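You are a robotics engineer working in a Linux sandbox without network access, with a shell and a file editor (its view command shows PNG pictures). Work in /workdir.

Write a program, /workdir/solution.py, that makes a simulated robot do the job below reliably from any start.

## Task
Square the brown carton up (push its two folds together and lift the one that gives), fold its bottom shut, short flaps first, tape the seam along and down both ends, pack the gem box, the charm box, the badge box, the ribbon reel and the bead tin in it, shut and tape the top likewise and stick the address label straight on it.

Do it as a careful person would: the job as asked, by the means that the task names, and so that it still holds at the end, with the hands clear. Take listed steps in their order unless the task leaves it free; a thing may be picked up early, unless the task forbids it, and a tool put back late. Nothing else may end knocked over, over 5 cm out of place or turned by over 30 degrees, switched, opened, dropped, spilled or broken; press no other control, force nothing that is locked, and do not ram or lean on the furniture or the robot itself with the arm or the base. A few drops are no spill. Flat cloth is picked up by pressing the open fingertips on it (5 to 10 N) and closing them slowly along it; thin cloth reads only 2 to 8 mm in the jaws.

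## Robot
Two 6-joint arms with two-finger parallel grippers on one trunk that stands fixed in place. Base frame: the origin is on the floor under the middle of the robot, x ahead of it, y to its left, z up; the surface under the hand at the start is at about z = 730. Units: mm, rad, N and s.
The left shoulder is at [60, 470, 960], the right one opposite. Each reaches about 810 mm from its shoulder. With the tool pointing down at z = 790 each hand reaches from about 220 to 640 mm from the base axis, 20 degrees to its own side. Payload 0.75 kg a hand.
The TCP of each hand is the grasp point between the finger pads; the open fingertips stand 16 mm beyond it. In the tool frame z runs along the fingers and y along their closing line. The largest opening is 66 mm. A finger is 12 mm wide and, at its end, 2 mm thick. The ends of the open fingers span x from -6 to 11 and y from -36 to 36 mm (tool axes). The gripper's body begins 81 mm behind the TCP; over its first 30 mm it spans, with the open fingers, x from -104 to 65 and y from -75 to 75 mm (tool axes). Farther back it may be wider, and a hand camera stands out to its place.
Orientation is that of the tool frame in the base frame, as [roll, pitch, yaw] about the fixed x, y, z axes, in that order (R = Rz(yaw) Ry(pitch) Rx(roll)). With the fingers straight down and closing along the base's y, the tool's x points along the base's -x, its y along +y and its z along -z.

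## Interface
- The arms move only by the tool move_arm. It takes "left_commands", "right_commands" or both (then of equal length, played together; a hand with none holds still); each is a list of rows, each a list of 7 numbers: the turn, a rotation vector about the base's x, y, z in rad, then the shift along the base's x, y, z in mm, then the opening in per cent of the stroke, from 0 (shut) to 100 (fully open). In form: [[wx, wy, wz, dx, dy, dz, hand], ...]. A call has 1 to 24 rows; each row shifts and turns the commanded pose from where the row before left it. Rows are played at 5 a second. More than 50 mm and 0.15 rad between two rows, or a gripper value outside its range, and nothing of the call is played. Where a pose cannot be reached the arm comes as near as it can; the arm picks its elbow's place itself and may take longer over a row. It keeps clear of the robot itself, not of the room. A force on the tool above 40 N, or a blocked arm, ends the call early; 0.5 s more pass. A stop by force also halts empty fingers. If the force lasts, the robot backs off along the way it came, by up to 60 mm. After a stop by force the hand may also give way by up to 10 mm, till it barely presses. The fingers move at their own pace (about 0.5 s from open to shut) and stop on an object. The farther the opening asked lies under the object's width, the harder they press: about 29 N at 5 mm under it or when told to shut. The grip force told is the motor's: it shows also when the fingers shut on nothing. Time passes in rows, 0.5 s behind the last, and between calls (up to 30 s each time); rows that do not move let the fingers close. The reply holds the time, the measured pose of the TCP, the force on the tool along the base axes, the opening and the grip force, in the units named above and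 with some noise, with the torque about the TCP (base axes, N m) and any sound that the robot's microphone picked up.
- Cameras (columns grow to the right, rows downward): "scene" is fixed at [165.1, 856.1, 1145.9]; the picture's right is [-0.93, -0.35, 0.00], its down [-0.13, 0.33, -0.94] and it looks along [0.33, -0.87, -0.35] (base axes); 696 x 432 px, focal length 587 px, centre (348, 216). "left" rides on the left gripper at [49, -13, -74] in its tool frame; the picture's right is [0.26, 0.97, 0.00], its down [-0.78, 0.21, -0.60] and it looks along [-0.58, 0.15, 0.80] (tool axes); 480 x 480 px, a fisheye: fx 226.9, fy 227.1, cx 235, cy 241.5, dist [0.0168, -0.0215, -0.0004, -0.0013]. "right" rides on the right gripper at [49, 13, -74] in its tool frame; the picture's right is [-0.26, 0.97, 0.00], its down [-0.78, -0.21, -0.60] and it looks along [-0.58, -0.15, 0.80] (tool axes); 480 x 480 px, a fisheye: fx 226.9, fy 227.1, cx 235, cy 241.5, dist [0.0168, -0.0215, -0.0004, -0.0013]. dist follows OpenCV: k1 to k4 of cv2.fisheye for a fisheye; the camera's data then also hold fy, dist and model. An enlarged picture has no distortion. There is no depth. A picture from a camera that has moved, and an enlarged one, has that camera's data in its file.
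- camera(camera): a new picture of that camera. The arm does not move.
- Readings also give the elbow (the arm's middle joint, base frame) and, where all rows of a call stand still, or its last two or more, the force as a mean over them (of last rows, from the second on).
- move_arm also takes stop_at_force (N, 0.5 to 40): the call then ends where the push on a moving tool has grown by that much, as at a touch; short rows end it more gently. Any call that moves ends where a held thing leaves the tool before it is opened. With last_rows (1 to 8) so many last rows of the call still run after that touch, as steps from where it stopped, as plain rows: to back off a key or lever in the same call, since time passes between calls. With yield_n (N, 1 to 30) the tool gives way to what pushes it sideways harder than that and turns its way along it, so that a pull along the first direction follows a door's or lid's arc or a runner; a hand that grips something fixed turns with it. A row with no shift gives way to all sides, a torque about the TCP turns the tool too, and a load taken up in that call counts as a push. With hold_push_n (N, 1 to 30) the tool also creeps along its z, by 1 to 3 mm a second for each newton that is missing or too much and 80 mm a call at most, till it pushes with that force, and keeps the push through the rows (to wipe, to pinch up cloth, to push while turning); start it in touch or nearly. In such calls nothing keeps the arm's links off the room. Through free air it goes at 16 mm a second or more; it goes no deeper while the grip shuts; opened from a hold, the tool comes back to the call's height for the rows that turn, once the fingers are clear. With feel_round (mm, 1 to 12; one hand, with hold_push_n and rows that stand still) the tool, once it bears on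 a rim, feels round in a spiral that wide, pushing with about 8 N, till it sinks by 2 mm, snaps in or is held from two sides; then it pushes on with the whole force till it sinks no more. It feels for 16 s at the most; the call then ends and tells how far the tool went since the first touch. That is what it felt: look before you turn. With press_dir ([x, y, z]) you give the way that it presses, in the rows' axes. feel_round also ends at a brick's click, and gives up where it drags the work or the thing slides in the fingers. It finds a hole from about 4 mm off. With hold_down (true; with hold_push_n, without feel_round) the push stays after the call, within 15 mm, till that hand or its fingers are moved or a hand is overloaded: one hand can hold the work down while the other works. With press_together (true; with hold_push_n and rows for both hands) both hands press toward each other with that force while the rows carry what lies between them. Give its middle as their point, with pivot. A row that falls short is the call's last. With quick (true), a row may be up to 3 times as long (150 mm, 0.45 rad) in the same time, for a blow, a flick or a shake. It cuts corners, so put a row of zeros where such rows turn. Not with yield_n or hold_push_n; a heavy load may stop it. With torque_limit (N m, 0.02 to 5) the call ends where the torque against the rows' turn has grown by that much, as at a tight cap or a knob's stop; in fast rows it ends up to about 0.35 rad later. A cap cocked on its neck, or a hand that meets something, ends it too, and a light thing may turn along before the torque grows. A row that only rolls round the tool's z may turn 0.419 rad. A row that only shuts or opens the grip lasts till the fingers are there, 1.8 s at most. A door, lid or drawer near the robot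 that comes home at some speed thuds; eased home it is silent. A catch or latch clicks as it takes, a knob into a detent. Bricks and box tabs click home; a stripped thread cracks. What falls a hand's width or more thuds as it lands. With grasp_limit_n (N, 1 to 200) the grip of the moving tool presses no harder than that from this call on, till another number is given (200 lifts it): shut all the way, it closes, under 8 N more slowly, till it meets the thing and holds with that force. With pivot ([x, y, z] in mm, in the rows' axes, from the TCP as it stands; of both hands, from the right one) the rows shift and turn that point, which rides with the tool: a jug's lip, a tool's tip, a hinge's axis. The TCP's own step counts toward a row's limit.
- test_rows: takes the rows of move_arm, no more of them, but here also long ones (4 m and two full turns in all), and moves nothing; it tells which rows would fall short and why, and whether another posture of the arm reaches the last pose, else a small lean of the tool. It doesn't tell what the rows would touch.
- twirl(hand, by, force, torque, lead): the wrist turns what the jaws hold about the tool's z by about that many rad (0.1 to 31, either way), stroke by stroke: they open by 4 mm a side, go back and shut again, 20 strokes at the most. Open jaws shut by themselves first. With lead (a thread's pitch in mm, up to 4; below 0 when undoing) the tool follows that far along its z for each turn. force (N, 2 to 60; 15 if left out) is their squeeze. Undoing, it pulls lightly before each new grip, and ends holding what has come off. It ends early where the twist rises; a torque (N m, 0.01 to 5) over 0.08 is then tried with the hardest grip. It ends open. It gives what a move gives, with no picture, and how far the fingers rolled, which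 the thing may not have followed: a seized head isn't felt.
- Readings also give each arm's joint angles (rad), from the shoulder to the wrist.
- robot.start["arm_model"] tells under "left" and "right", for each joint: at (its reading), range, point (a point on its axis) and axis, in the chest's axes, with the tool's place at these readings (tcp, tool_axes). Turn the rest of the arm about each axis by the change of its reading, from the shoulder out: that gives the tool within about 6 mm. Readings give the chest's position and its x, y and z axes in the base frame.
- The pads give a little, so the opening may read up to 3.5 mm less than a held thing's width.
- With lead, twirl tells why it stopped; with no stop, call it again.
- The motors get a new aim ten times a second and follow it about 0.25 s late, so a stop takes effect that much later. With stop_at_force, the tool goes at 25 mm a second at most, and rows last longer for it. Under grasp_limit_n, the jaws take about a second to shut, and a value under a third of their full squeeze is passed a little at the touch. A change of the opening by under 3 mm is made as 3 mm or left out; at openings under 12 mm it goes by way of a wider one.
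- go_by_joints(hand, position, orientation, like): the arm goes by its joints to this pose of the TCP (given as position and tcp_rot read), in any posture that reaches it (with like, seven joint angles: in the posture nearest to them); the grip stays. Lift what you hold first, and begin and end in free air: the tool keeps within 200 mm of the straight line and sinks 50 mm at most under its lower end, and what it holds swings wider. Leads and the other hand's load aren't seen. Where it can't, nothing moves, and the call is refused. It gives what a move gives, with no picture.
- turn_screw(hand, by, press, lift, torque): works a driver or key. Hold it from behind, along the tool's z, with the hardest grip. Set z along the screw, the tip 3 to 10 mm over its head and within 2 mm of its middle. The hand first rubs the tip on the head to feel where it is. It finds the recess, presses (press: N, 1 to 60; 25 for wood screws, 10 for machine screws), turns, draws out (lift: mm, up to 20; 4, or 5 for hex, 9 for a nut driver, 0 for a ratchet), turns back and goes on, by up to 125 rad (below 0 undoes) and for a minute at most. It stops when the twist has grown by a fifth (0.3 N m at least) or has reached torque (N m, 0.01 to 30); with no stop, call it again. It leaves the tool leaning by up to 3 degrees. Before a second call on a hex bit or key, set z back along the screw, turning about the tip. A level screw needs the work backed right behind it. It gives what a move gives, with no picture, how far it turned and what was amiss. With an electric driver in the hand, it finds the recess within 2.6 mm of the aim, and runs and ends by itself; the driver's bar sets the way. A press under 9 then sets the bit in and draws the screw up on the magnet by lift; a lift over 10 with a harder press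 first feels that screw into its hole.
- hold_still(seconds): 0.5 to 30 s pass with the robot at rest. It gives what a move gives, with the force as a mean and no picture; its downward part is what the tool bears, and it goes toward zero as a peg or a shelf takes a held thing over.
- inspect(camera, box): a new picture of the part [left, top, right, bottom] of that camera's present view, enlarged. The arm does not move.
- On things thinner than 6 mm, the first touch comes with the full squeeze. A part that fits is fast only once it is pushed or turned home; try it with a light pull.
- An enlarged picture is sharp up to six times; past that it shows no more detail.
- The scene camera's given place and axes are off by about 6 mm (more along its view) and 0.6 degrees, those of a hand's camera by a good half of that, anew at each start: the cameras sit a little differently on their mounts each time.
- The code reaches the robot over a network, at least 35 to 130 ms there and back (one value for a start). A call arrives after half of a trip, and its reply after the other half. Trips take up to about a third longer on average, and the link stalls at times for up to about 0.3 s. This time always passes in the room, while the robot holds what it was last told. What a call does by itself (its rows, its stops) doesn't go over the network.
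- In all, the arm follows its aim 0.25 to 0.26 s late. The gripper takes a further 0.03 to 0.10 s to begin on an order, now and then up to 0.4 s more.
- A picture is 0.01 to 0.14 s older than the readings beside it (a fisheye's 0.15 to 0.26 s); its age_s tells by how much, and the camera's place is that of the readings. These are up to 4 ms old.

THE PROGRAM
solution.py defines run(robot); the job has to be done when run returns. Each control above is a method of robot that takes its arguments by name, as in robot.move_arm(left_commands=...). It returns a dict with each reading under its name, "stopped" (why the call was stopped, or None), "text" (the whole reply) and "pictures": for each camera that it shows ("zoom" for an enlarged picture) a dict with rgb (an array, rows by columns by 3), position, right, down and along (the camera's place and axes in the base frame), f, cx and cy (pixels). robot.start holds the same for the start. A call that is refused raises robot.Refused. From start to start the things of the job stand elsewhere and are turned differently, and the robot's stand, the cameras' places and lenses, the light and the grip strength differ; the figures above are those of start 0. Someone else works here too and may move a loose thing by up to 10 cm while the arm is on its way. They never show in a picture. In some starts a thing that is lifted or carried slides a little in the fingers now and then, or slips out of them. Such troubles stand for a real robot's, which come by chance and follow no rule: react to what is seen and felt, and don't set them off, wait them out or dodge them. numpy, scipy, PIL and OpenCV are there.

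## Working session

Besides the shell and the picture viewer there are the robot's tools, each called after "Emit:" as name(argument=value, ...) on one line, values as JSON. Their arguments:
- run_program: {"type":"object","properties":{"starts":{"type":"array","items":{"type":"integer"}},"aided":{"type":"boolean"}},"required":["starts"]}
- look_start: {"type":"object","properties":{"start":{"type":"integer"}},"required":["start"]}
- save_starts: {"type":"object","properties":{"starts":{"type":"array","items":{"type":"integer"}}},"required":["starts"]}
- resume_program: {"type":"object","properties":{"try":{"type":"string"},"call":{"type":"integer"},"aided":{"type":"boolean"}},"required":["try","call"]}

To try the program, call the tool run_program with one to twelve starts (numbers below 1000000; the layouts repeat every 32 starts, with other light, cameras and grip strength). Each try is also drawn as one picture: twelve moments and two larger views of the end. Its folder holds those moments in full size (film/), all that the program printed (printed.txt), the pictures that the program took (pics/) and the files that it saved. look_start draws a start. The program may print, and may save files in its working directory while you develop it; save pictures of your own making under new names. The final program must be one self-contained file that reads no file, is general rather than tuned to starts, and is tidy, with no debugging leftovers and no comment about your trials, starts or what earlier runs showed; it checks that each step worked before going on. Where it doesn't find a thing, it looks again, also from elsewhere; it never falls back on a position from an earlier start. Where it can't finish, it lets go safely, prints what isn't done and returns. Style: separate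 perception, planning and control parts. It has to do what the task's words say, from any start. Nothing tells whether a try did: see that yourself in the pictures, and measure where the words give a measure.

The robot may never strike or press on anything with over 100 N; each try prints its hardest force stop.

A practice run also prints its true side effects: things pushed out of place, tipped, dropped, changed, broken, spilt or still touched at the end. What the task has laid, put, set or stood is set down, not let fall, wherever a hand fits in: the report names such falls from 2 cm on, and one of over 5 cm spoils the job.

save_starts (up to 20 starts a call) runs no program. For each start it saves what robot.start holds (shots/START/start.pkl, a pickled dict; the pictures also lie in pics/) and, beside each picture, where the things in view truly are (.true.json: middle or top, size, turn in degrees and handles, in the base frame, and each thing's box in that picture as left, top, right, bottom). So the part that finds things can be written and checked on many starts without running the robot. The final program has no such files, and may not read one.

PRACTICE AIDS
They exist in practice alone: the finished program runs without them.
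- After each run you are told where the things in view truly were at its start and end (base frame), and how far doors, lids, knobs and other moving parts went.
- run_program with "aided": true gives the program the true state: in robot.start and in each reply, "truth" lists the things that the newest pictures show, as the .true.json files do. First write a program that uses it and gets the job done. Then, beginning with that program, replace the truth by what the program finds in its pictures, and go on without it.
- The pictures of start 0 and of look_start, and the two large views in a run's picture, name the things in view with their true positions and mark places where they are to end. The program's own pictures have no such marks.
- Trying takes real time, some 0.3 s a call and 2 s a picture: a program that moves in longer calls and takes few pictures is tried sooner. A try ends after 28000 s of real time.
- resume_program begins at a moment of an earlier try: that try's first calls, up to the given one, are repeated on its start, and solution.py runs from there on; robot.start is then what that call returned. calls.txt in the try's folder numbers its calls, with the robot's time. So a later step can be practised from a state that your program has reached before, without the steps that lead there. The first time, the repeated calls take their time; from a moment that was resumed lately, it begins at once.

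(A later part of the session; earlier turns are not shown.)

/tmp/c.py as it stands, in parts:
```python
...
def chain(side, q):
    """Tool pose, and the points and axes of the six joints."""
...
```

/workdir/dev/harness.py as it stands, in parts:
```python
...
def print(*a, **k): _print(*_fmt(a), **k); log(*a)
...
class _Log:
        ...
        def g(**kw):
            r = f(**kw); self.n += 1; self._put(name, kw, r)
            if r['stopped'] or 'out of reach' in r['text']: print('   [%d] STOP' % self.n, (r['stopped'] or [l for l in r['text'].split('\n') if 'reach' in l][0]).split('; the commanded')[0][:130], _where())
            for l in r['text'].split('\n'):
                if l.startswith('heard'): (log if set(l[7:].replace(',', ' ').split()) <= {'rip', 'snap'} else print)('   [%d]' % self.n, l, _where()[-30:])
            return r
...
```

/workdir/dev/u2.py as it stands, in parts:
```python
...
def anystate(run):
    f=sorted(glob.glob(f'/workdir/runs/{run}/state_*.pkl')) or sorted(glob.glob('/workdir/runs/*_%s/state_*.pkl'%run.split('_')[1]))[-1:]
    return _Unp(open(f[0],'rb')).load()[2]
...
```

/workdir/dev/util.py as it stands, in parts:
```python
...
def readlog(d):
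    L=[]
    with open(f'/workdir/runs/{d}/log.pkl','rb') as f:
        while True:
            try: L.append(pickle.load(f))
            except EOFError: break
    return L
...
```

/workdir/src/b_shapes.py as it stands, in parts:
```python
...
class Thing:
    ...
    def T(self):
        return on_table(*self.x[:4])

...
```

```bash
cd /workdir/dev; cat > g15.py <<'E'
from u2 import *
run=sys.argv[1]; a,b=map(int,sys.argv[2:4]); L=readlog(run); c=anystate(run); arm=c.arm['right']
last={}
for n,name,kw,r in L:
    seen=[]
    for t in r.get('truth',[]) or []:
        if 'centre' in t: last[t['name']]=t; seen.append(t['name'])
    if a<=n<=b and 'right_width' in r:
        q=np.delete(np.array(r['right_joint angles']),2); T=chain('right',q+arm.offsets)[0]; g=last['red tape gun']; k=last['brown carton']
        snd=re.findall(r'(?i)(?:sound|microphone|heard)[^\n]*',r['text'])
        print(n,name[:4],len(kw.get('right_commands') or []),'tcp',T[:3,3].round(),'z',T[:3,2].round(2),'w',r['right_width'],'F',np.round(r['right_force']),'gun' if 'red tape gun' in seen else 'old',g['centre'],g['yaw'],g['tilt'],'K',k['centre'][:2],k['yaw'],snd)
E
sed -i '1a import re' g15.py; python3 g15.py 099_start125 222 230 | cut -c1-220;  python3 g15.py 099_start125 258 266 | cut -c1-220; echo; python3 g15.py 099_start116 904 916 | cut -c1-220; python3 g15.py 099_start116 950 956 | cut -c1-220; grep -n "gun\|spot\|slide" ../runs/099_start116/log.txt | sed -n '31,50p' | cut -d: -f2- | cut -c1-120
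```

```text
222 hold 0 tcp [ 393. -289.  751.] z [ 0.64  0.   -0.77] w 65.8 F [-2. -3.  2.] gun [452.0, -280.0, 759.0] 1.0 0 K [448.0, 7.0] 152.0 []
224 move 2 tcp [ 406. -289.  746.] z [ 0.63  0.01 -0.77] w 65.8 F [-4. -3.  5.] gun [452.0, -280.0, 759.0] 1.0 0 K [448.0, 7.0] 152.0 []
225 move 2 tcp [ 410. -286.  751.] z [ 0.65  0.   -0.76] w 65.8 F [-2. -2. -6.] gun [452.0, -280.0, 759.0] 1.0 0 K [448.0, 7.0] 152.0 []
226 move 2 tcp [ 406. -287.  746.] z [ 0.64  0.01 -0.76] w 65.8 F [ 2. -1.  3.] gun [452.0, -280.0, 759.0] 1.0 0 K [448.0, 7.0] 152.0 []
227 move 2 tcp [ 408. -286.  752.] z [ 0.65  0.02 -0.76] w 65.8 F [-3. -2. -7.] gun [452.0, -280.0, 759.0] 1.0 0 K [448.0, 7.0] 152.0 []
228 move 3 tcp [ 410. -287.  752.] z [ 0.64  0.01 -0.77] w 22.1 F [-1. -2. -1.] gun [455.0, -265.0, 759.0] -2.0 0 K [448.0, 7.0] 152.0 []
229 move 14 tcp [ 408. -288.  954.] z [ 0.65  0.01 -0.76] w 21.8 F [  2.   2. -10.] gun [453.0, -264.0, 955.0] 2.0 9 K [448.0, 7.0] 152.0 []
230 move 17 tcp [ 519. -110. 1105.] z [ 0.59  0.41 -0.69] w 21.8 F [-12. -10. -11.] gun [545.0, -122.0, 1070.0] -23.0 92 K [448.0, 7.0] 152.0 []
258 move 14 tcp [ 217.   52. 1103.] z [ 0.74  0.29 -0.61] w 22.8 F [  0.   2. -10.] gun [248.0, 30.0, 1072.0] -29.0 89 K [449.0, 9.0] 151.0 []
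259 move 0 tcp [ 217.   52. 1103.] z [ 0.74  0.29 -0.61] w 22.8 F [ 0.  4. -8.] gun [248.0, 30.0, 1073.0] -29.0 89 K [449.0, 9.0] 151.0 []
260 move 0 tcp [ 217.   52. 1105.] z [ 0.74  0.29 -0.61] w 22.8 F [-1. 10. -5.] gun [248.0, 30.0, 1075.0] -29.0 89 K [449.0, 10.0] 151.0 []
261 move 0 tcp [ 217.   51. 1106.] z [ 0.74  0.29 -0.61] w 22.8 F [-0.  9. -5.] gun [249.0, 30.0, 1075.0] -29.0 90 K [449.0, 10.0] 151.0 []
262 move 19 tcp [ 406. -288.  868.] z [ 0.64  0.   -0.77] w 21.6 F [-6. -4.  0.] gun [454.0, -266.0, 860.0] -1.0 14 K [449.0, 10.0] 151.0 ['heard: snap']
263 move 8 tcp [ 409. -288.  813.] z [ 0.64  0.01 -0.77] w 0.0 F [-2. -1. -2.] gun [446.0, -317.0, 759.0] 20.0 0 K [449.0, 10.0] 151.0 []
264 move 1 tcp [ 414. -287.  819.] z [ 0.66  0.   -0.75] w 0.0 F [ 0. -0. -5.] gun [446.0, -317.0, 759.0] 20.0 0 K [449.0, 10.0] 151.0 []
265 move 0 tcp [ 414. -286.  819.] z [ 0.66  0.01 -0.75] w 0.0 F [ 2.  2. -3.] gun [446.0, -317.0, 759.0] 20.0 0 K [449.0, 10.0] 151.0 []
266 move 3 tcp [ 414. -286.  820.] z [ 0.66  0.01 -0.75] w 14.9 F [ 1.  2. -3.] gun [446.0, -317.0, 759.0] 20.0 0 K [449.0, 10.0] 151.0 []

905 move 7 tcp [ 448. -194.  944.] z [ 0.01  0.57 -0.82] w 66.0 F [-10.  -4.  -0.] old [554.0, -217.0, 759.0] 2.0 0 K [400.0, -115.0] 146.0 []
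906 hold 0 tcp [ 449. -193.  945.] z [ 0.01  0.58 -0.82] w 66.0 F [-10.  -4.  -1.] old [554.0, -217.0, 759.0] 2.0 0 K [400.0, -115.0] 146.0 []
908 move 6 tcp [ 562. -237.  962.] z [ 0.2   0.1  -0.97] w 66.0 F [-15.  -8.  -3.] old [554.0, -217.0, 759.0] 2.0 0 K [400.0, -115.0] 146.0 []
909 hold 0 tcp [ 563. -236.  962.] z [ 0.2   0.1  -0.97] w 66.0 F [-14.  -8.  -3.] old [554.0, -217.0, 759.0] 2.0 0 K [400.0, -115.0] 146.0 []
911 move 23 tcp [ 499. -251.  855.] z [ 0.64  0.02 -0.76] w 66.0 F [ 8.  4. -6.] gun [554.0, -217.0, 759.0] 2.0 0 K [400.0, -116.0] 146.0 []
912 move 8 tcp [ 502. -250.  757.] z [ 0.64  0.02 -0.77] w 66.0 F [-7. -4.  6.] gun [554.0, -217.0, 759.0] 2.0 0 K [400.0, -116.0] 146.0 []
913 hold 0 tcp [ 502. -249.  757.] z [ 0.64  0.02 -0.77] w 66.0 F [-5. -2.  6.] gun [554.0, -217.0, 759.0] 2.0 0 K [400.0, -116.0] 146.0 []
915 move 2 tcp [ 516. -250.  753.] z [ 0.64  0.02 -0.77] w 66.0 F [-7. -4.  5.] gun [554.0, -217.0, 759.0] 2.0 0 K [400.0, -116.0] 146.0 []
916 move 2 tcp [ 519. -249.  755.] z [ 0.64  0.02 -0.77] w 66.0 F [-0.  0. -6.] gun [554.0, -217.0, 759.0] 2.0 0 K [400.0, -116.0] 146.0 []
950 move 0 tcp [ 267.   86. 1035.] z [ 0.76  0.27 -0.59] w 23.0 F [-1.  5. -7.] gun [294.0, 53.0, 1001.0] -34.0 90 K [402.0, -118.0] 146.0 []
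951 move 0 tcp [ 267.   86. 1036.] z [ 0.76  0.27 -0.59] w 23.0 F [-0.  6. -8.] gun [294.0, 53.0, 1002.0] -34.0 90 K [402.0, -118.0] 146.0 []
952 move 0 tcp [ 267.   86. 1037.] z [ 0.76  0.27 -0.59] w 23.0 F [ 0.  5. -8.] gun [294.0, 53.0, 1003.0] -34.0 90 K [402.0, -118.0] 146.0 []
953 move 18 tcp [ 521. -253.  872.] z [ 0.64  0.01 -0.77] w 22.8 F [ 10.   8. -11.] gun [566.0, -240.0, 867.0] -4.0 11 K [402.0, -118.0] 146.0 ['heard: snap']
954 move 8 tcp [ 529. -244.  786.] z [ 0.69  0.03 -0.73] w 22.8 F [0. 1. 3.] gun [561.0, -228.0, 806.0] -1.0 24 K [402.0, -118.0] 146.0 []
955 move 1 tcp [ 528. -244.  786.] z [ 0.69  0.03 -0.73] w 22.8 F [-1. -0. -8.] gun [561.0, -228.0, 806.0] -1.0 24 K [402.0, -118.0] 146.0 []
956 move 0 tcp [ 529. -244.  787.] z [ 0.69  0.03 -0.73] w 22.8 F [-2. -0. -9.] gun [561.0, -228.0, 806.0] -1.0 24 K [402.0, -118.0] 146.0 []
[726] spot [435  45 135  31  81  44  21]
[844] spot [455 -45 148  28  30  24  16  54  14  27  37  59]
[910] tape gun [ 564 -215    2  733] 0.99 err [10.2  2.3] -0.1
[910] gun aside -16 9.32
[914] tape gun [ 563 -214    2  734] 0.68 err [9.1 2.5] -0.0
[919] gun width 22.2
[923]    gun 0.93 [ 2.1 -1.6  1. ]
[1031] tape gun [ 582 -228    2  733] 0.88 err [115.1   0.7] -0.6
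[1031] gun aside -16 10.42
[1035] tape gun [ 580 -228    2  734] 0.67 err [9.2 2.4] -0.1
[1040] gun width 23.0
[1044]    gun 0.89 [ 2.5 -1.9 -1. ]
```

```bash
cd /workdir/src; wc -l *.py
```

```text
   204 a_kin.py
   307 b_shapes.py
   118 c_cam.py
   111 d_cal.py
   241 e_see.py
   121 g_route.py
   407 h_plan.py
   228 k_ctl.py
   206 m_crew.py
   539 n_job.py
  2482 total
```

```bash
cd /workdir/src; cat h_plan.py
```

```text
# ---------------------------------------------------------------- planning: hand poses for the flat carton
def other(side):
    return 'right' if side == 'left' else 'left'


def above(T, height):
    return shift(0, 0, height) @ T


def drawn_back(T, length):
    return T @ shift(0, 0, -length)


def drag_pose(C, side, height):
    """Shut fingertips over one half of the flat carton at C."""
    s = SIDE[side]
    spot = (0, 60, 7.5 + height) if s > 0 else (0, -170, 10.5 + height)
    return C @ tip_at(frame((0, -s * sn(30), -cs(30)), (-s, 0, 0)), spot, (-4, 0, 16))


def ledge_pose(C, height):
    """The left fingertips over the rim of the lower layer that stands out from under the upper one."""
    return C @ tip_at(frame((sn(43), 0, -cs(43)), (1, 0, 0)), (-116.5, -10, BOARD + height))


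def ledge_way_out(C):
    return [drawn_back(ledge_pose(C, 15), 25), above(drawn_back(ledge_pose(C, 15), 25), 60)]


def fold_pose(C, wall, out=0.0):
    """The right fingertips on the fold that rises, pushing it a little ahead of the angle `wall`."""
    r = 2 * SHORT - np.interp(wall, (2, 40, 75, 100), (2, 4, 4, 8))
    y = np.interp(wall, (30, 70, 100), (9, 4, 0)) - LONG - 4 - r * cs(wall) - out
    tilt = np.interp(wall, (90, 130), (25, 40))
    return C @ tip_at(frame((0, sn(tilt), -cs(tilt)), (1, 0, 0)), (-60, y, 2 + r * sn(wall)), (7, 0, 16))


def squaring_spot(world):
    """Where the flat carton is to be squared; None if it can stay where it lies."""
    carton, solids = world.carton, world.solids(world.carton)
    body = apply(inv(carton.T), points_of(carton.solids()))

    def margins(C):
        yield apply(C, body)[:, 0].min() - world.edge + 10
        yield clearance(swept([blend(carton.T, C, t) for t in (0.5, 0.75, 1)], body), solids) + 5
        yield margin('left', [ledge_pose(C, 0), *ledge_way_out(C)], solids, hand_points(0))
        yield margin('right', [fold_pose(C, 2, 30)] + [fold_pose(C, a) for a in (2, 45, 90, 132)], solids, hand_points(40)) + 5

    here = min(margins(carton.T)) if abs(carton.x[2]) < 18 else -np.inf
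    options = by_cost(around(490, 60, 15), around(carton.x[1], 120, 15), around(0, 12, 6))
    best, least = choose([on_table(*o, carton.x[3]) for o in options], margins, 20)
    return None if here >= min(least - 10, 10) else best


# ---------------------------------------------------------------- planning: hand poses for the flaps and the tape
# K is the standing carton's middle, with x along the seam to the left and y toward the right arm.
def on_flap(half, hinge, bend, r):
    """How far out and how high a fingertip is that bears on a flap."""
    return half + BOARD / 2 - r * sn(bend) + BOARD * cs(bend), hinge + r * cs(bend) + BOARD * sn(bend)


def end_pose(K, side, inward, up, across=26.0, tilt=20.0):
    """A hand astride an end wall: the middle between its fingertips, from the short flap's hinge."""
    s = SIDE[side]
    R = frame((0, s * sn(tilt), -cs(tilt)), (-s, 0, 0))
    return K @ tip_at(R, (s * (LONG + BOARD / 2 - inward), s * across, SHORT_HINGE + up))


def short_flap_path(K, side):
    """The open hand comes from outside a short flap and lays it over with its inner finger. That leans, and bears on
    the flap's edge at first; it is led so that it always pushes on the middle, since the carton would shear."""
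    places = [(-75, 55, 26, 34), (-59, 49, 26, 34)]
    for bend in range(0, 81, 10):
        inward, up = on_flap(-BOARD / 2, 0, bend, 49)
        places.append((-inward - 34, up, np.interp(bend, (10, 35), (26, 15)), np.interp(bend, (0, 30), (34, 20))))
    return [end_pose(K, side, *place) for place in places]


def short_flap_exit(K, side):
    return [end_pose(K, side, 15, 25), end_pose(K, side, -25, 50), end_pose(K, side, -75, 55, 26, 34)]


def left_on_top(K, x, y, up):
    return K @ tip_at(frame((-sn(45), 0, -cs(45)), (0, -1, 0)), (x, y, LONG_HINGE + up))


def anvil_path(K):
    """The left hand comes astride the far long flap and sets a finger against the wall under it."""
    return [left_on_top(K, 150, -65, 90), left_on_top(K, 80, -65, 10), left_on_top(K, 80, -56, 1)]


def near_flap_pose(K, bend, out=0.0, up=0.0, x=45.0):
    y, z = on_flap(SHORT, LONG_HINGE, bend, 62 - bend / 7.5)
    return K @ tip_at(frame((0, -sn(35), -cs(35)), (1, 0, 0)), (x, y + out, z + up))


def far_flap_pose(K, bend, out=0.0, up=0.0):
    y, z = on_flap(SHORT, LONG_HINGE, bend, 55)
    return left_on_top(K, 45, -y - out, z - LONG_HINGE + up)


def hold_pose(K, up):
    """The left hand's two fingertips on the two long flaps."""
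    return left_on_top(K, 55, 0, BOARD + up)


def side_hold_pose(K, up):
    """The shut left hand on the far half of the top, out of the gun's way."""
    return K @ tip_at(rz(37) @ frame((0, sn(45), -cs(45)), (-1, 0, 0)), (-10, -50, TOP + up), (-4, 0, 16))


GUN_TAKEN = pose(frame((sn(40), 0, -cs(40)), (0, -1, 0)), (-48, -17.5, -7))
GUN_HELD = inv(pose(frame((sn(50), 0, -cs(50)), (0, -1, 0)), (-48, -17.5, -9)))


def roller_pose(K, held, s, z, lean, leeway=0):
    """The hand that holds the gun with the middle of its roller over a place of the seam; it leans less by up to
    `leeway` degrees where the arm is too short."""
    a, b = vec(-sn(lean), 0, -cs(lean)), vec(-cs(lean), 0, sn(lean))
    T = K @ pose(np.column_stack([a, b, np.cross(a, b)]), (s, 0, TOP + z)) @ shift(-Gun.ROLLER) @ inv(held)
    too_far = np.linalg.norm(drawn_back(T, HAND_LEN)[:3, 3] - shoulder('right')) > 596
    return roller_pose(K, held, s, z, lean - 1, leeway - 1) if too_far and leeway else T


# the roller's way: along the seam, above the top, and the gun's lean
UP_FAR_END = ((-160, 20, 25), (-150, -20, 5), (-140, -48, 0), (-124, -48, 0), (-124, -12, 2))
ONTO_TOP = ((-134, -12, 5), (-134, 24, 22), (-100, 24, 22), (-100, 12, 22))
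OFF_TOP = ((114, 12, 42), (120, 16, 48), (128, 12, 56), (130, 0, 62), (130, -10, 65))
DOWN_NEAR_END = ((124, -10, 65), (124, -32, 62), (124, -46, 57))
OFF_NEAR_END = ((148, -10, 50), (135, 40, 40))


def gun_path(gun, solids):
    """The right hand's way down to the gun's handle, a little aside where the room is tight; how far aside, and the margin."""
    path = lambda y: [gun.T @ Gun.MIDDLE @ shift(x, y, z) @ GUN_TAKEN for x, z in ((-20, 100), (-15, 50), (-15, 4), (0, 0))]
    options = [y for y in (0, -8, 8, -16, 16) if y not in gun.missed_at[-2:]]
    aside, least = choose(options, lambda y: [margin('right', path(y), solids)], 12)
    return path(aside), aside, least


def shutting_margins(world, K, rise, open_ends):
    """How well the flaps can be shut and taped where the carton has its middle at K; the short ones turn it a little."""
    body = block((-114, 114), (-79, 79), (-rise, ON_FLAPS), K)
    solids = world.solids(world.carton)
    yield K[0, 3] - world.edge - 78
    yield clearance(body.points(), solids) - 4 * open_ends
    later = K @ pose(rz(open_ends * (-6 if rise == ON_FLAPS else -3)))
    rolling = [roller_pose(later, GUN_HELD, *p, 6) for p in UP_FAR_END + ONTO_TOP + OFF_TOP + DOWN_NEAR_END + OFF_NEAR_END]
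    with_gun = np.vstack([hand_points(20), apply(GUN_HELD, points_of(Gun.BODY))])
    yield margin('right', rolling, world.solids(world.carton, world.gun), with_gun)
    shut = block((-114, 114), (-79, 79), (-rise, TOP), later)
    yield gun_path(world.gun, [shut, *world.label.solids()])[2] + 3
    for side in SIDE if open_ends else ():
        yield margin(side, short_flap_path(K, side)[::2] + [end_pose(K, side, 15, -30), *short_flap_exit(K, side)], solids)
    yield margin('left', anvil_path(K) + [far_flap_pose(K, 0, 25), hold_pose(K, 0)], solids)
    yield margin('right', [near_flap_pose(K, 0, 25, 60), near_flap_pose(K, 0, 15), near_flap_pose(K, 90, x=-25)], solids)
    yield margin('left', [side_hold_pose(K, 60), side_hold_pose(K, 0)], solids)
    for side in SIDE if rise == ON_FLAPS else ():
        clamps = [K @ clamp_pose(side, 90, CLAMP[2, 3], *style) for style in ((27, 35), (43, 35), (43, 45))]
        yield max(margin(side, [drawn_back(T, 55), T], solids) for T in clamps) + 5


def shutting_spots(world, rise):
    options = by_cost(around(425, 70, 10), around(-60, 90, 15), around(148, 16, 4))
    return [on_table(*o, world.table + rise) for o in options]


def packing_spots(world):
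    options = by_cost(around(420, 105, 15), around(30, 90, 15), around(135, 30, 7.5))
    return [on_table(*o, world.table + ON_BOTTOM) for o in options]


# ---------------------------------------------------------------- planning: carrying and turning the carton
def kept_up(poses, body, table, height):
    """The poses, each raised so that the lowest point of a body is at a height above the table."""
    return [above(K, table + height - apply(K, body)[:, 2].min()) for K in poses]


def carrying(world, K1, lift, sides):
    """How to bring the carton's middle to K1 by one of its open flaps: the hand and its path."""
    carton, solids = world.carton, world.solids(world.carton)
    K0, parts = carton.K, carton.parts(carton.x)['brown'][:12]
    body = apply(inv(K0), points_of(carton.solids()))

    def plan(side, flap, turn, way, lean, along):
        end = K1 @ pose(rz(turn))
        middles = [K0, *kept_up([blend(K0, end, t) for t in np.linspace(0, 1, 9)], body, carton.x[3], lift), end]
        grip = inv(K0) @ parts[3 * flap + 1].T @ pose(frame((sn(lean), 0, -cs(lean)), (0, way, 0)), (along - 0.8 * lean, 0, 57))
        hands = [K @ grip for K in middles]
        return side, [drawn_back(hands[0], 60), *hands, drawn_back(hands[-1], 60)], middles

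    def margins(option):
        side, hands, middles = plan(*option)
        yield 2 * clearance(apply(hands[1], hand_points(40)), parts[:3 * option[1]] + parts[3 * option[1] + 3:]) + 10
        yield 2 * clearance(apply(hands[1], HAND_BODY), parts) + 10
        yield margin(side, hands)
        yield clearance(swept(hands), solids + [world.top]) + 5
        yield clearance(swept(middles[2:-1], body), solids) + 15

    options = by_cost([(side, 0) for side in sides], [(2, 0), (3, 0)], [(0, 0), (180, 0)], [(1, 0), (-1, 0)],
                      around(0, 50, 12.5), around(0, 30, 30))
    return plan(*choose(options, margins, 25)[0])[:2]


def clamp_pose(side, wall, level, tilt, angle):
    """An open hand astride an upright edge of the carton, at an angle to the seam; in the carton's axes."""
    s = SIDE[side]
    way = -s * vec(cs(angle), -sn(angle), 0)
    spot = s * vec(113.5 - 33 * sn(angle) - SHORT * cs(wall), 33 * cs(angle) - 78.25, 0) + level * UP
    corner = vec(7 if tilt > 0 else -4, 0, 16)
    return tip_at(frame(way, np.cross(way, UP)), spot) @ shift(corner) @ pose(ry(-tilt)) @ shift(-corner)


CLAMP = pose(rz(-28.4), (0, 0, -23))
CLAMP_STYLES = by_cost(around(35, 8, 8, 0.3) + [(52, 1.5)], [(35, 0), (45, 0.5), (55, 2)])


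class Lead:
    """The carton's way between two hands that press on opposite upright edges of it. `margins` finds the hands' ways."""

    def __init__(self, world, middles, level, lift):
        self.world, self.middles, self.level, self.lift, self.hands = world, middles, level, lift, {}

    def hand_way(self, side, tilt, angle):
        """The hand slopes down to the carton at both ends of the way, whichever side of that is up."""
        tilts = [(tilt if K[2, 2] > 0 else 35) * K[2, 2] for K in self.middles]
        return [K @ clamp_pose(side, self.world.carton.wall, self.level, t, angle) for K, t in zip(self.middles, tilts)]

    def margins(self):
        world, carton = self.world, self.world.carton
        solids, body = world.solids(carton), apply(inv(carton.K), points_of(carton.solids()))
        yield self.middles[-1][0, 3] - world.edge - 55
        yield clearance(swept(self.middles[1:], body) + self.lift * UP, solids) + 10
        for side in SIDE:
            def margins(hands):
                yield margin(side, [drawn_back(hands[0], 55), hands[0]], solids)
                yield margin(side, [hands[-1], drawn_back(hands[-1], 55)], solids + [world.top])
                yield margin(side, [hands[0], *(above(T, self.lift) for T in hands[::2]), hands[-1]], solids + [world.top])

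            self.hands[side], least = choose((self.hand_way(side, *style) for style in CLAMP_STYLES), margins, 12)
            yield least


def turning_over(world):
    """Half a turn about the line between two opposite upright edges; and its margin."""
    carton = world.carton
    K = carton.K
    body = apply(inv(K), points_of(carton.solids()))

    def lead(x, y, axis):
        middles = [blend(K @ CLAMP, on_table(x, y, axis), t) @ pose(rx(180 * t)) @ inv(CLAMP) for t in np.linspace(0, 1, 13)]
        return Lead(world, kept_up(middles, body, carton.x[3], 0), CLAMP[2, 3], 20)

    options = by_cost(around(K[0, 3] + 20, 40, 20), around(K[1, 3] + 45, 60, 30), around(100, 20, 10))
    return choose(itertools.starmap(lead, options), Lead.margins, 12)


def sliding(world, K1):
    """A way to bring the standing carton's middle to K1 without its flaps."""
    carton = world.carton
    level, lift = (CLAMP[2, 3], 8) if carton.rise == ON_FLAPS else (15, 0)
    way = Lead(world, [blend(carton.K, K1, t) for t in np.linspace(0, 1, 7)], level, lift)
    if min(way.margins()) < -50:
        raise Stuck('the hands cannot slide the carton')
    return way


# ---------------------------------------------------------------- planning: packing
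# along the seam, across it, and above the floor: all in the middle, out of the short flaps' swing
BERTHS = {'gem box': (-23, -20, 0), 'badge box': (32, -31, 0), 'ribbon reel': (26, 43, 0),
          'bead tin': (-5, -42, 28), 'charm box': (2, 29, 29)}


def berth(K, item):
    s, across, height = BERTHS[item.name]
    return K @ pose(rz(90 * np.sign(across)), (s, across, FLOOR + height))


def item_grip(item, lean, skew=0.0, tilt=0.0):
    """The tool's pose in an item's axes: across its width, leaning along its length."""
    along = 0.3 * (item.length - item.width) * (BERTHS[item.name][2] == 0)
    return tip_at(rz(skew) @ rx(tilt) @ frame((sn(lean), 0, -cs(lean)), (0, 1, 0)), (along + 4, 0, item.height - 13))


def shaft(K, wall, bends):
    """The open carton's walls and flaps, thickened outward."""
    parts = carton_solids(K, wall, bends)
    return [block((-130, 130), (-BOARD / 2, 60), (p.low, p.high), p.T) for k, p in enumerate(parts) if k % 3 < 2]


def lowering_path(K, item, held, tilt, lean, inward, lift, nod):
    """The hand's way from above the rim to an item's berth, with the item tilted a little where that makes room.
    An item of the second row comes down beside its berth and is swung against the first row."""
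    body, place = points_of(item.own_solids()), berth(K, item)
    low = kept_up([place @ pose(rx(tilt) @ ry(lean), (-inward, 0, 0))], body, place[2, 3], lift)[0]
    pivot = pose(K[:3, :3], low[:3, 3] + 120 * UP)
    beside = pivot @ pose(ry(-4 if BERTHS[item.name][0] > 20 else 0)) @ inv(pivot) @ low
    nod = rot(np.cross(UP, shoulder('left') - K[:3, 3]), nod)
    high = pose(nod @ beside[:3, :3], low[:3, 3] + 0.4 * (K[:3, 3] - low[:3, 3]))
    high = kept_up([high], body, K[2, 3] + ON_FLAPS, 15)[0]
    way = (high, blend(high, above(beside, 60), 0.5), *(above(beside, h) for h in (60, 34, 17, 2)), low)
    return [T @ inv(held) for T in way]


def lowering(carton, item, held, packed):
    """The best such way for an item as it sits in the hand."""
    walls, hand = shaft(carton.K, carton.wall, carton.bends), hand_points(item.width + 8)
    body = apply(held, points_of(item.own_solids()))

    def room_in(option):
        way = lowering_path(carton.K, item, held, *option, 0)
        yield clearance(apply(way[-1], hand), walls)
        yield min(clearance(apply(way[-1], body), walls) + 3, clearance(apply(way[-1], hand), packed) + 6)
        yield clearance(swept(way[2:-1], hand), walls)

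    lifts = [(2, 0), (7, 0.8), (12, 1.6), (16, 2.4)]
    chosen = choose(by_cost(around(0, 8, 4, 2), around(0, 10, 5), around(0, 4, 4), lifts), room_in, 6)[0]
    ways = [lowering_path(carton.K, item, held, *chosen, nod) for nod in (0, 12, 24)]
    return choose(ways, lambda way: [margin('left', way, ROBOT_BODY)], 20)[0]


def packing_margins(world, K, taken=None, putting=True):
    """How well an item can be taken, and the next ones put in, where the carton has its middle at K."""
    yield K[0, 3] - world.edge - 55
    body = block((-114, 114), (-79, 79), (-ON_BOTTOM, ON_FLAPS), K)
    yield clearance(body.points(), world.solids(world.carton))
    for item in [item for item in world.items if item in world.loose][:2 * putting]:
        way = lowering_path(K, item, inv(item_grip(item, 25)), 0, 0, 0, 10, 12)
        yield margin('left', way, ROBOT_BODY)
    if taken and body.distance(taken.centre) < 150:
        yield picking(taken, world.solids(taken, world.carton) + [body])[2] - 6


def picking(item, solids):
    """The left hand's way down onto an item; the lean, skew and tilt of that grip; and the margin."""

    def way(yaw, *style):
        T = item.T @ pose(rz(yaw)) @ item_grip(item, *style)
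        return [drawn_back(T, 75), drawn_back(T, 25), T]

    def margins(option):
        path = way(*option)
        yield 20 - 0.55 * abs(option[2])
        yield 5 * clearance(apply(path[-1], np.vstack(finger_points(STROKE))), item.solids())
        yield margin('left', path + [above(path[-1], 50)], solids) + 3

    home = heading(item.T[:3, 3] - shoulder('left')) - yaw_of(item.T)
    yaws = around(home, 180, 20, 0.5) if item.disc else [(0, 0), (180, 0)]
    loose = [[(0, 0)]] * 2 if item.disc else [around(0, 24, 8), around(0, 5, 5)]
    chosen, least = choose(by_cost(yaws, around(23, 8, 8), *loose), margins, 20)
    return way(*chosen), chosen[1:], least


# ---------------------------------------------------------------- planning: the label
def label_grip(yaw):
    """The tool's pose in the label's axes, with the fingertips just over its near end."""
    return tip_at(rz(yaw) @ frame((1, 0, 0), UP), (Label.HELD, -0.35 * yaw, 0))


def dipped(L, tilt):
    """A label's pose, tilted about the line at which it is held."""
    return L @ pose(ry(tilt), (Label.HELD, 0, 0)) @ shift(-Label.HELD, 0, 0)


def label_place(K, half):
    return K @ shift(0, 33 * half, TOP)


def peeling_path(label, yaw, tilt):
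    """The right hand's way to the label's end, and up from the feeder with it."""
    L = label.T @ shift(label.hub)
    return [dipped(L @ shift(-x, 0, z), tilt) @ label_grip(yaw) for x, z in ((45, 70), (35, 0), (0, 0), (5, 30), (5, 120))]


def labelling(world):
    """The right hand's yaw on the label, its tilt at the feeder and the half of the top for the label."""
    solids = world.solids() + [world.top]
    rest = world.solids(world.label, world.carton) + [world.top]

    def margins(option):
        yaw, tilt, half = option
        path, lay = peeling_path(world.label, yaw, tilt), dipped(label_place(world.carton.K, half), 30) @ label_grip(yaw)
        yield margin('right', path, rest, hand_points(30))
        yield margin('right', [above(lay, 90), above(lay, 8), drawn_back(above(lay, 8), 50)], rest, hand_points(26))
        yield clearance(swept([path[2], above(lay, 8)], HAND_BODY), solids) + 5
        yield 20 - 0.8 * max(tilt - 35, 0)

    options = by_cost(around(0, 50, 10), around(25, 10, 5, 0.3) + [(40, 1), (45, 1)], [(1, 0), (-1, 0.2)])
    return choose(options, margins, 20)[0]


def dabbing(world, place, mate):
    """A function that gives the shut left hand's pose at some height over a place along the label."""
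    home = heading(place[:3, 3] - shoulder('left'))

    def dab(yaw, tilt):
        R = rz(home + yaw) @ frame((sn(tilt), 0, -cs(tilt)), (0, 1, 0))
        return lambda x, height: tip_at(R, apply(place, (x, 0, height)), (7, 0, 16))

    def margins(option):
        at = dab(*option)
        yield margin('left', [at(42, 60), at(42, 0), at(-48, 0), at(-48, 60)], world.solids(world.carton, world.label))
        yield clearance(apply(at(42, 0), hand_points(0)), hand_solids(mate))

    return dab(*choose(by_cost(around(0, 40, 20), around(35, 20, 10)), margins, 25)[0])
```

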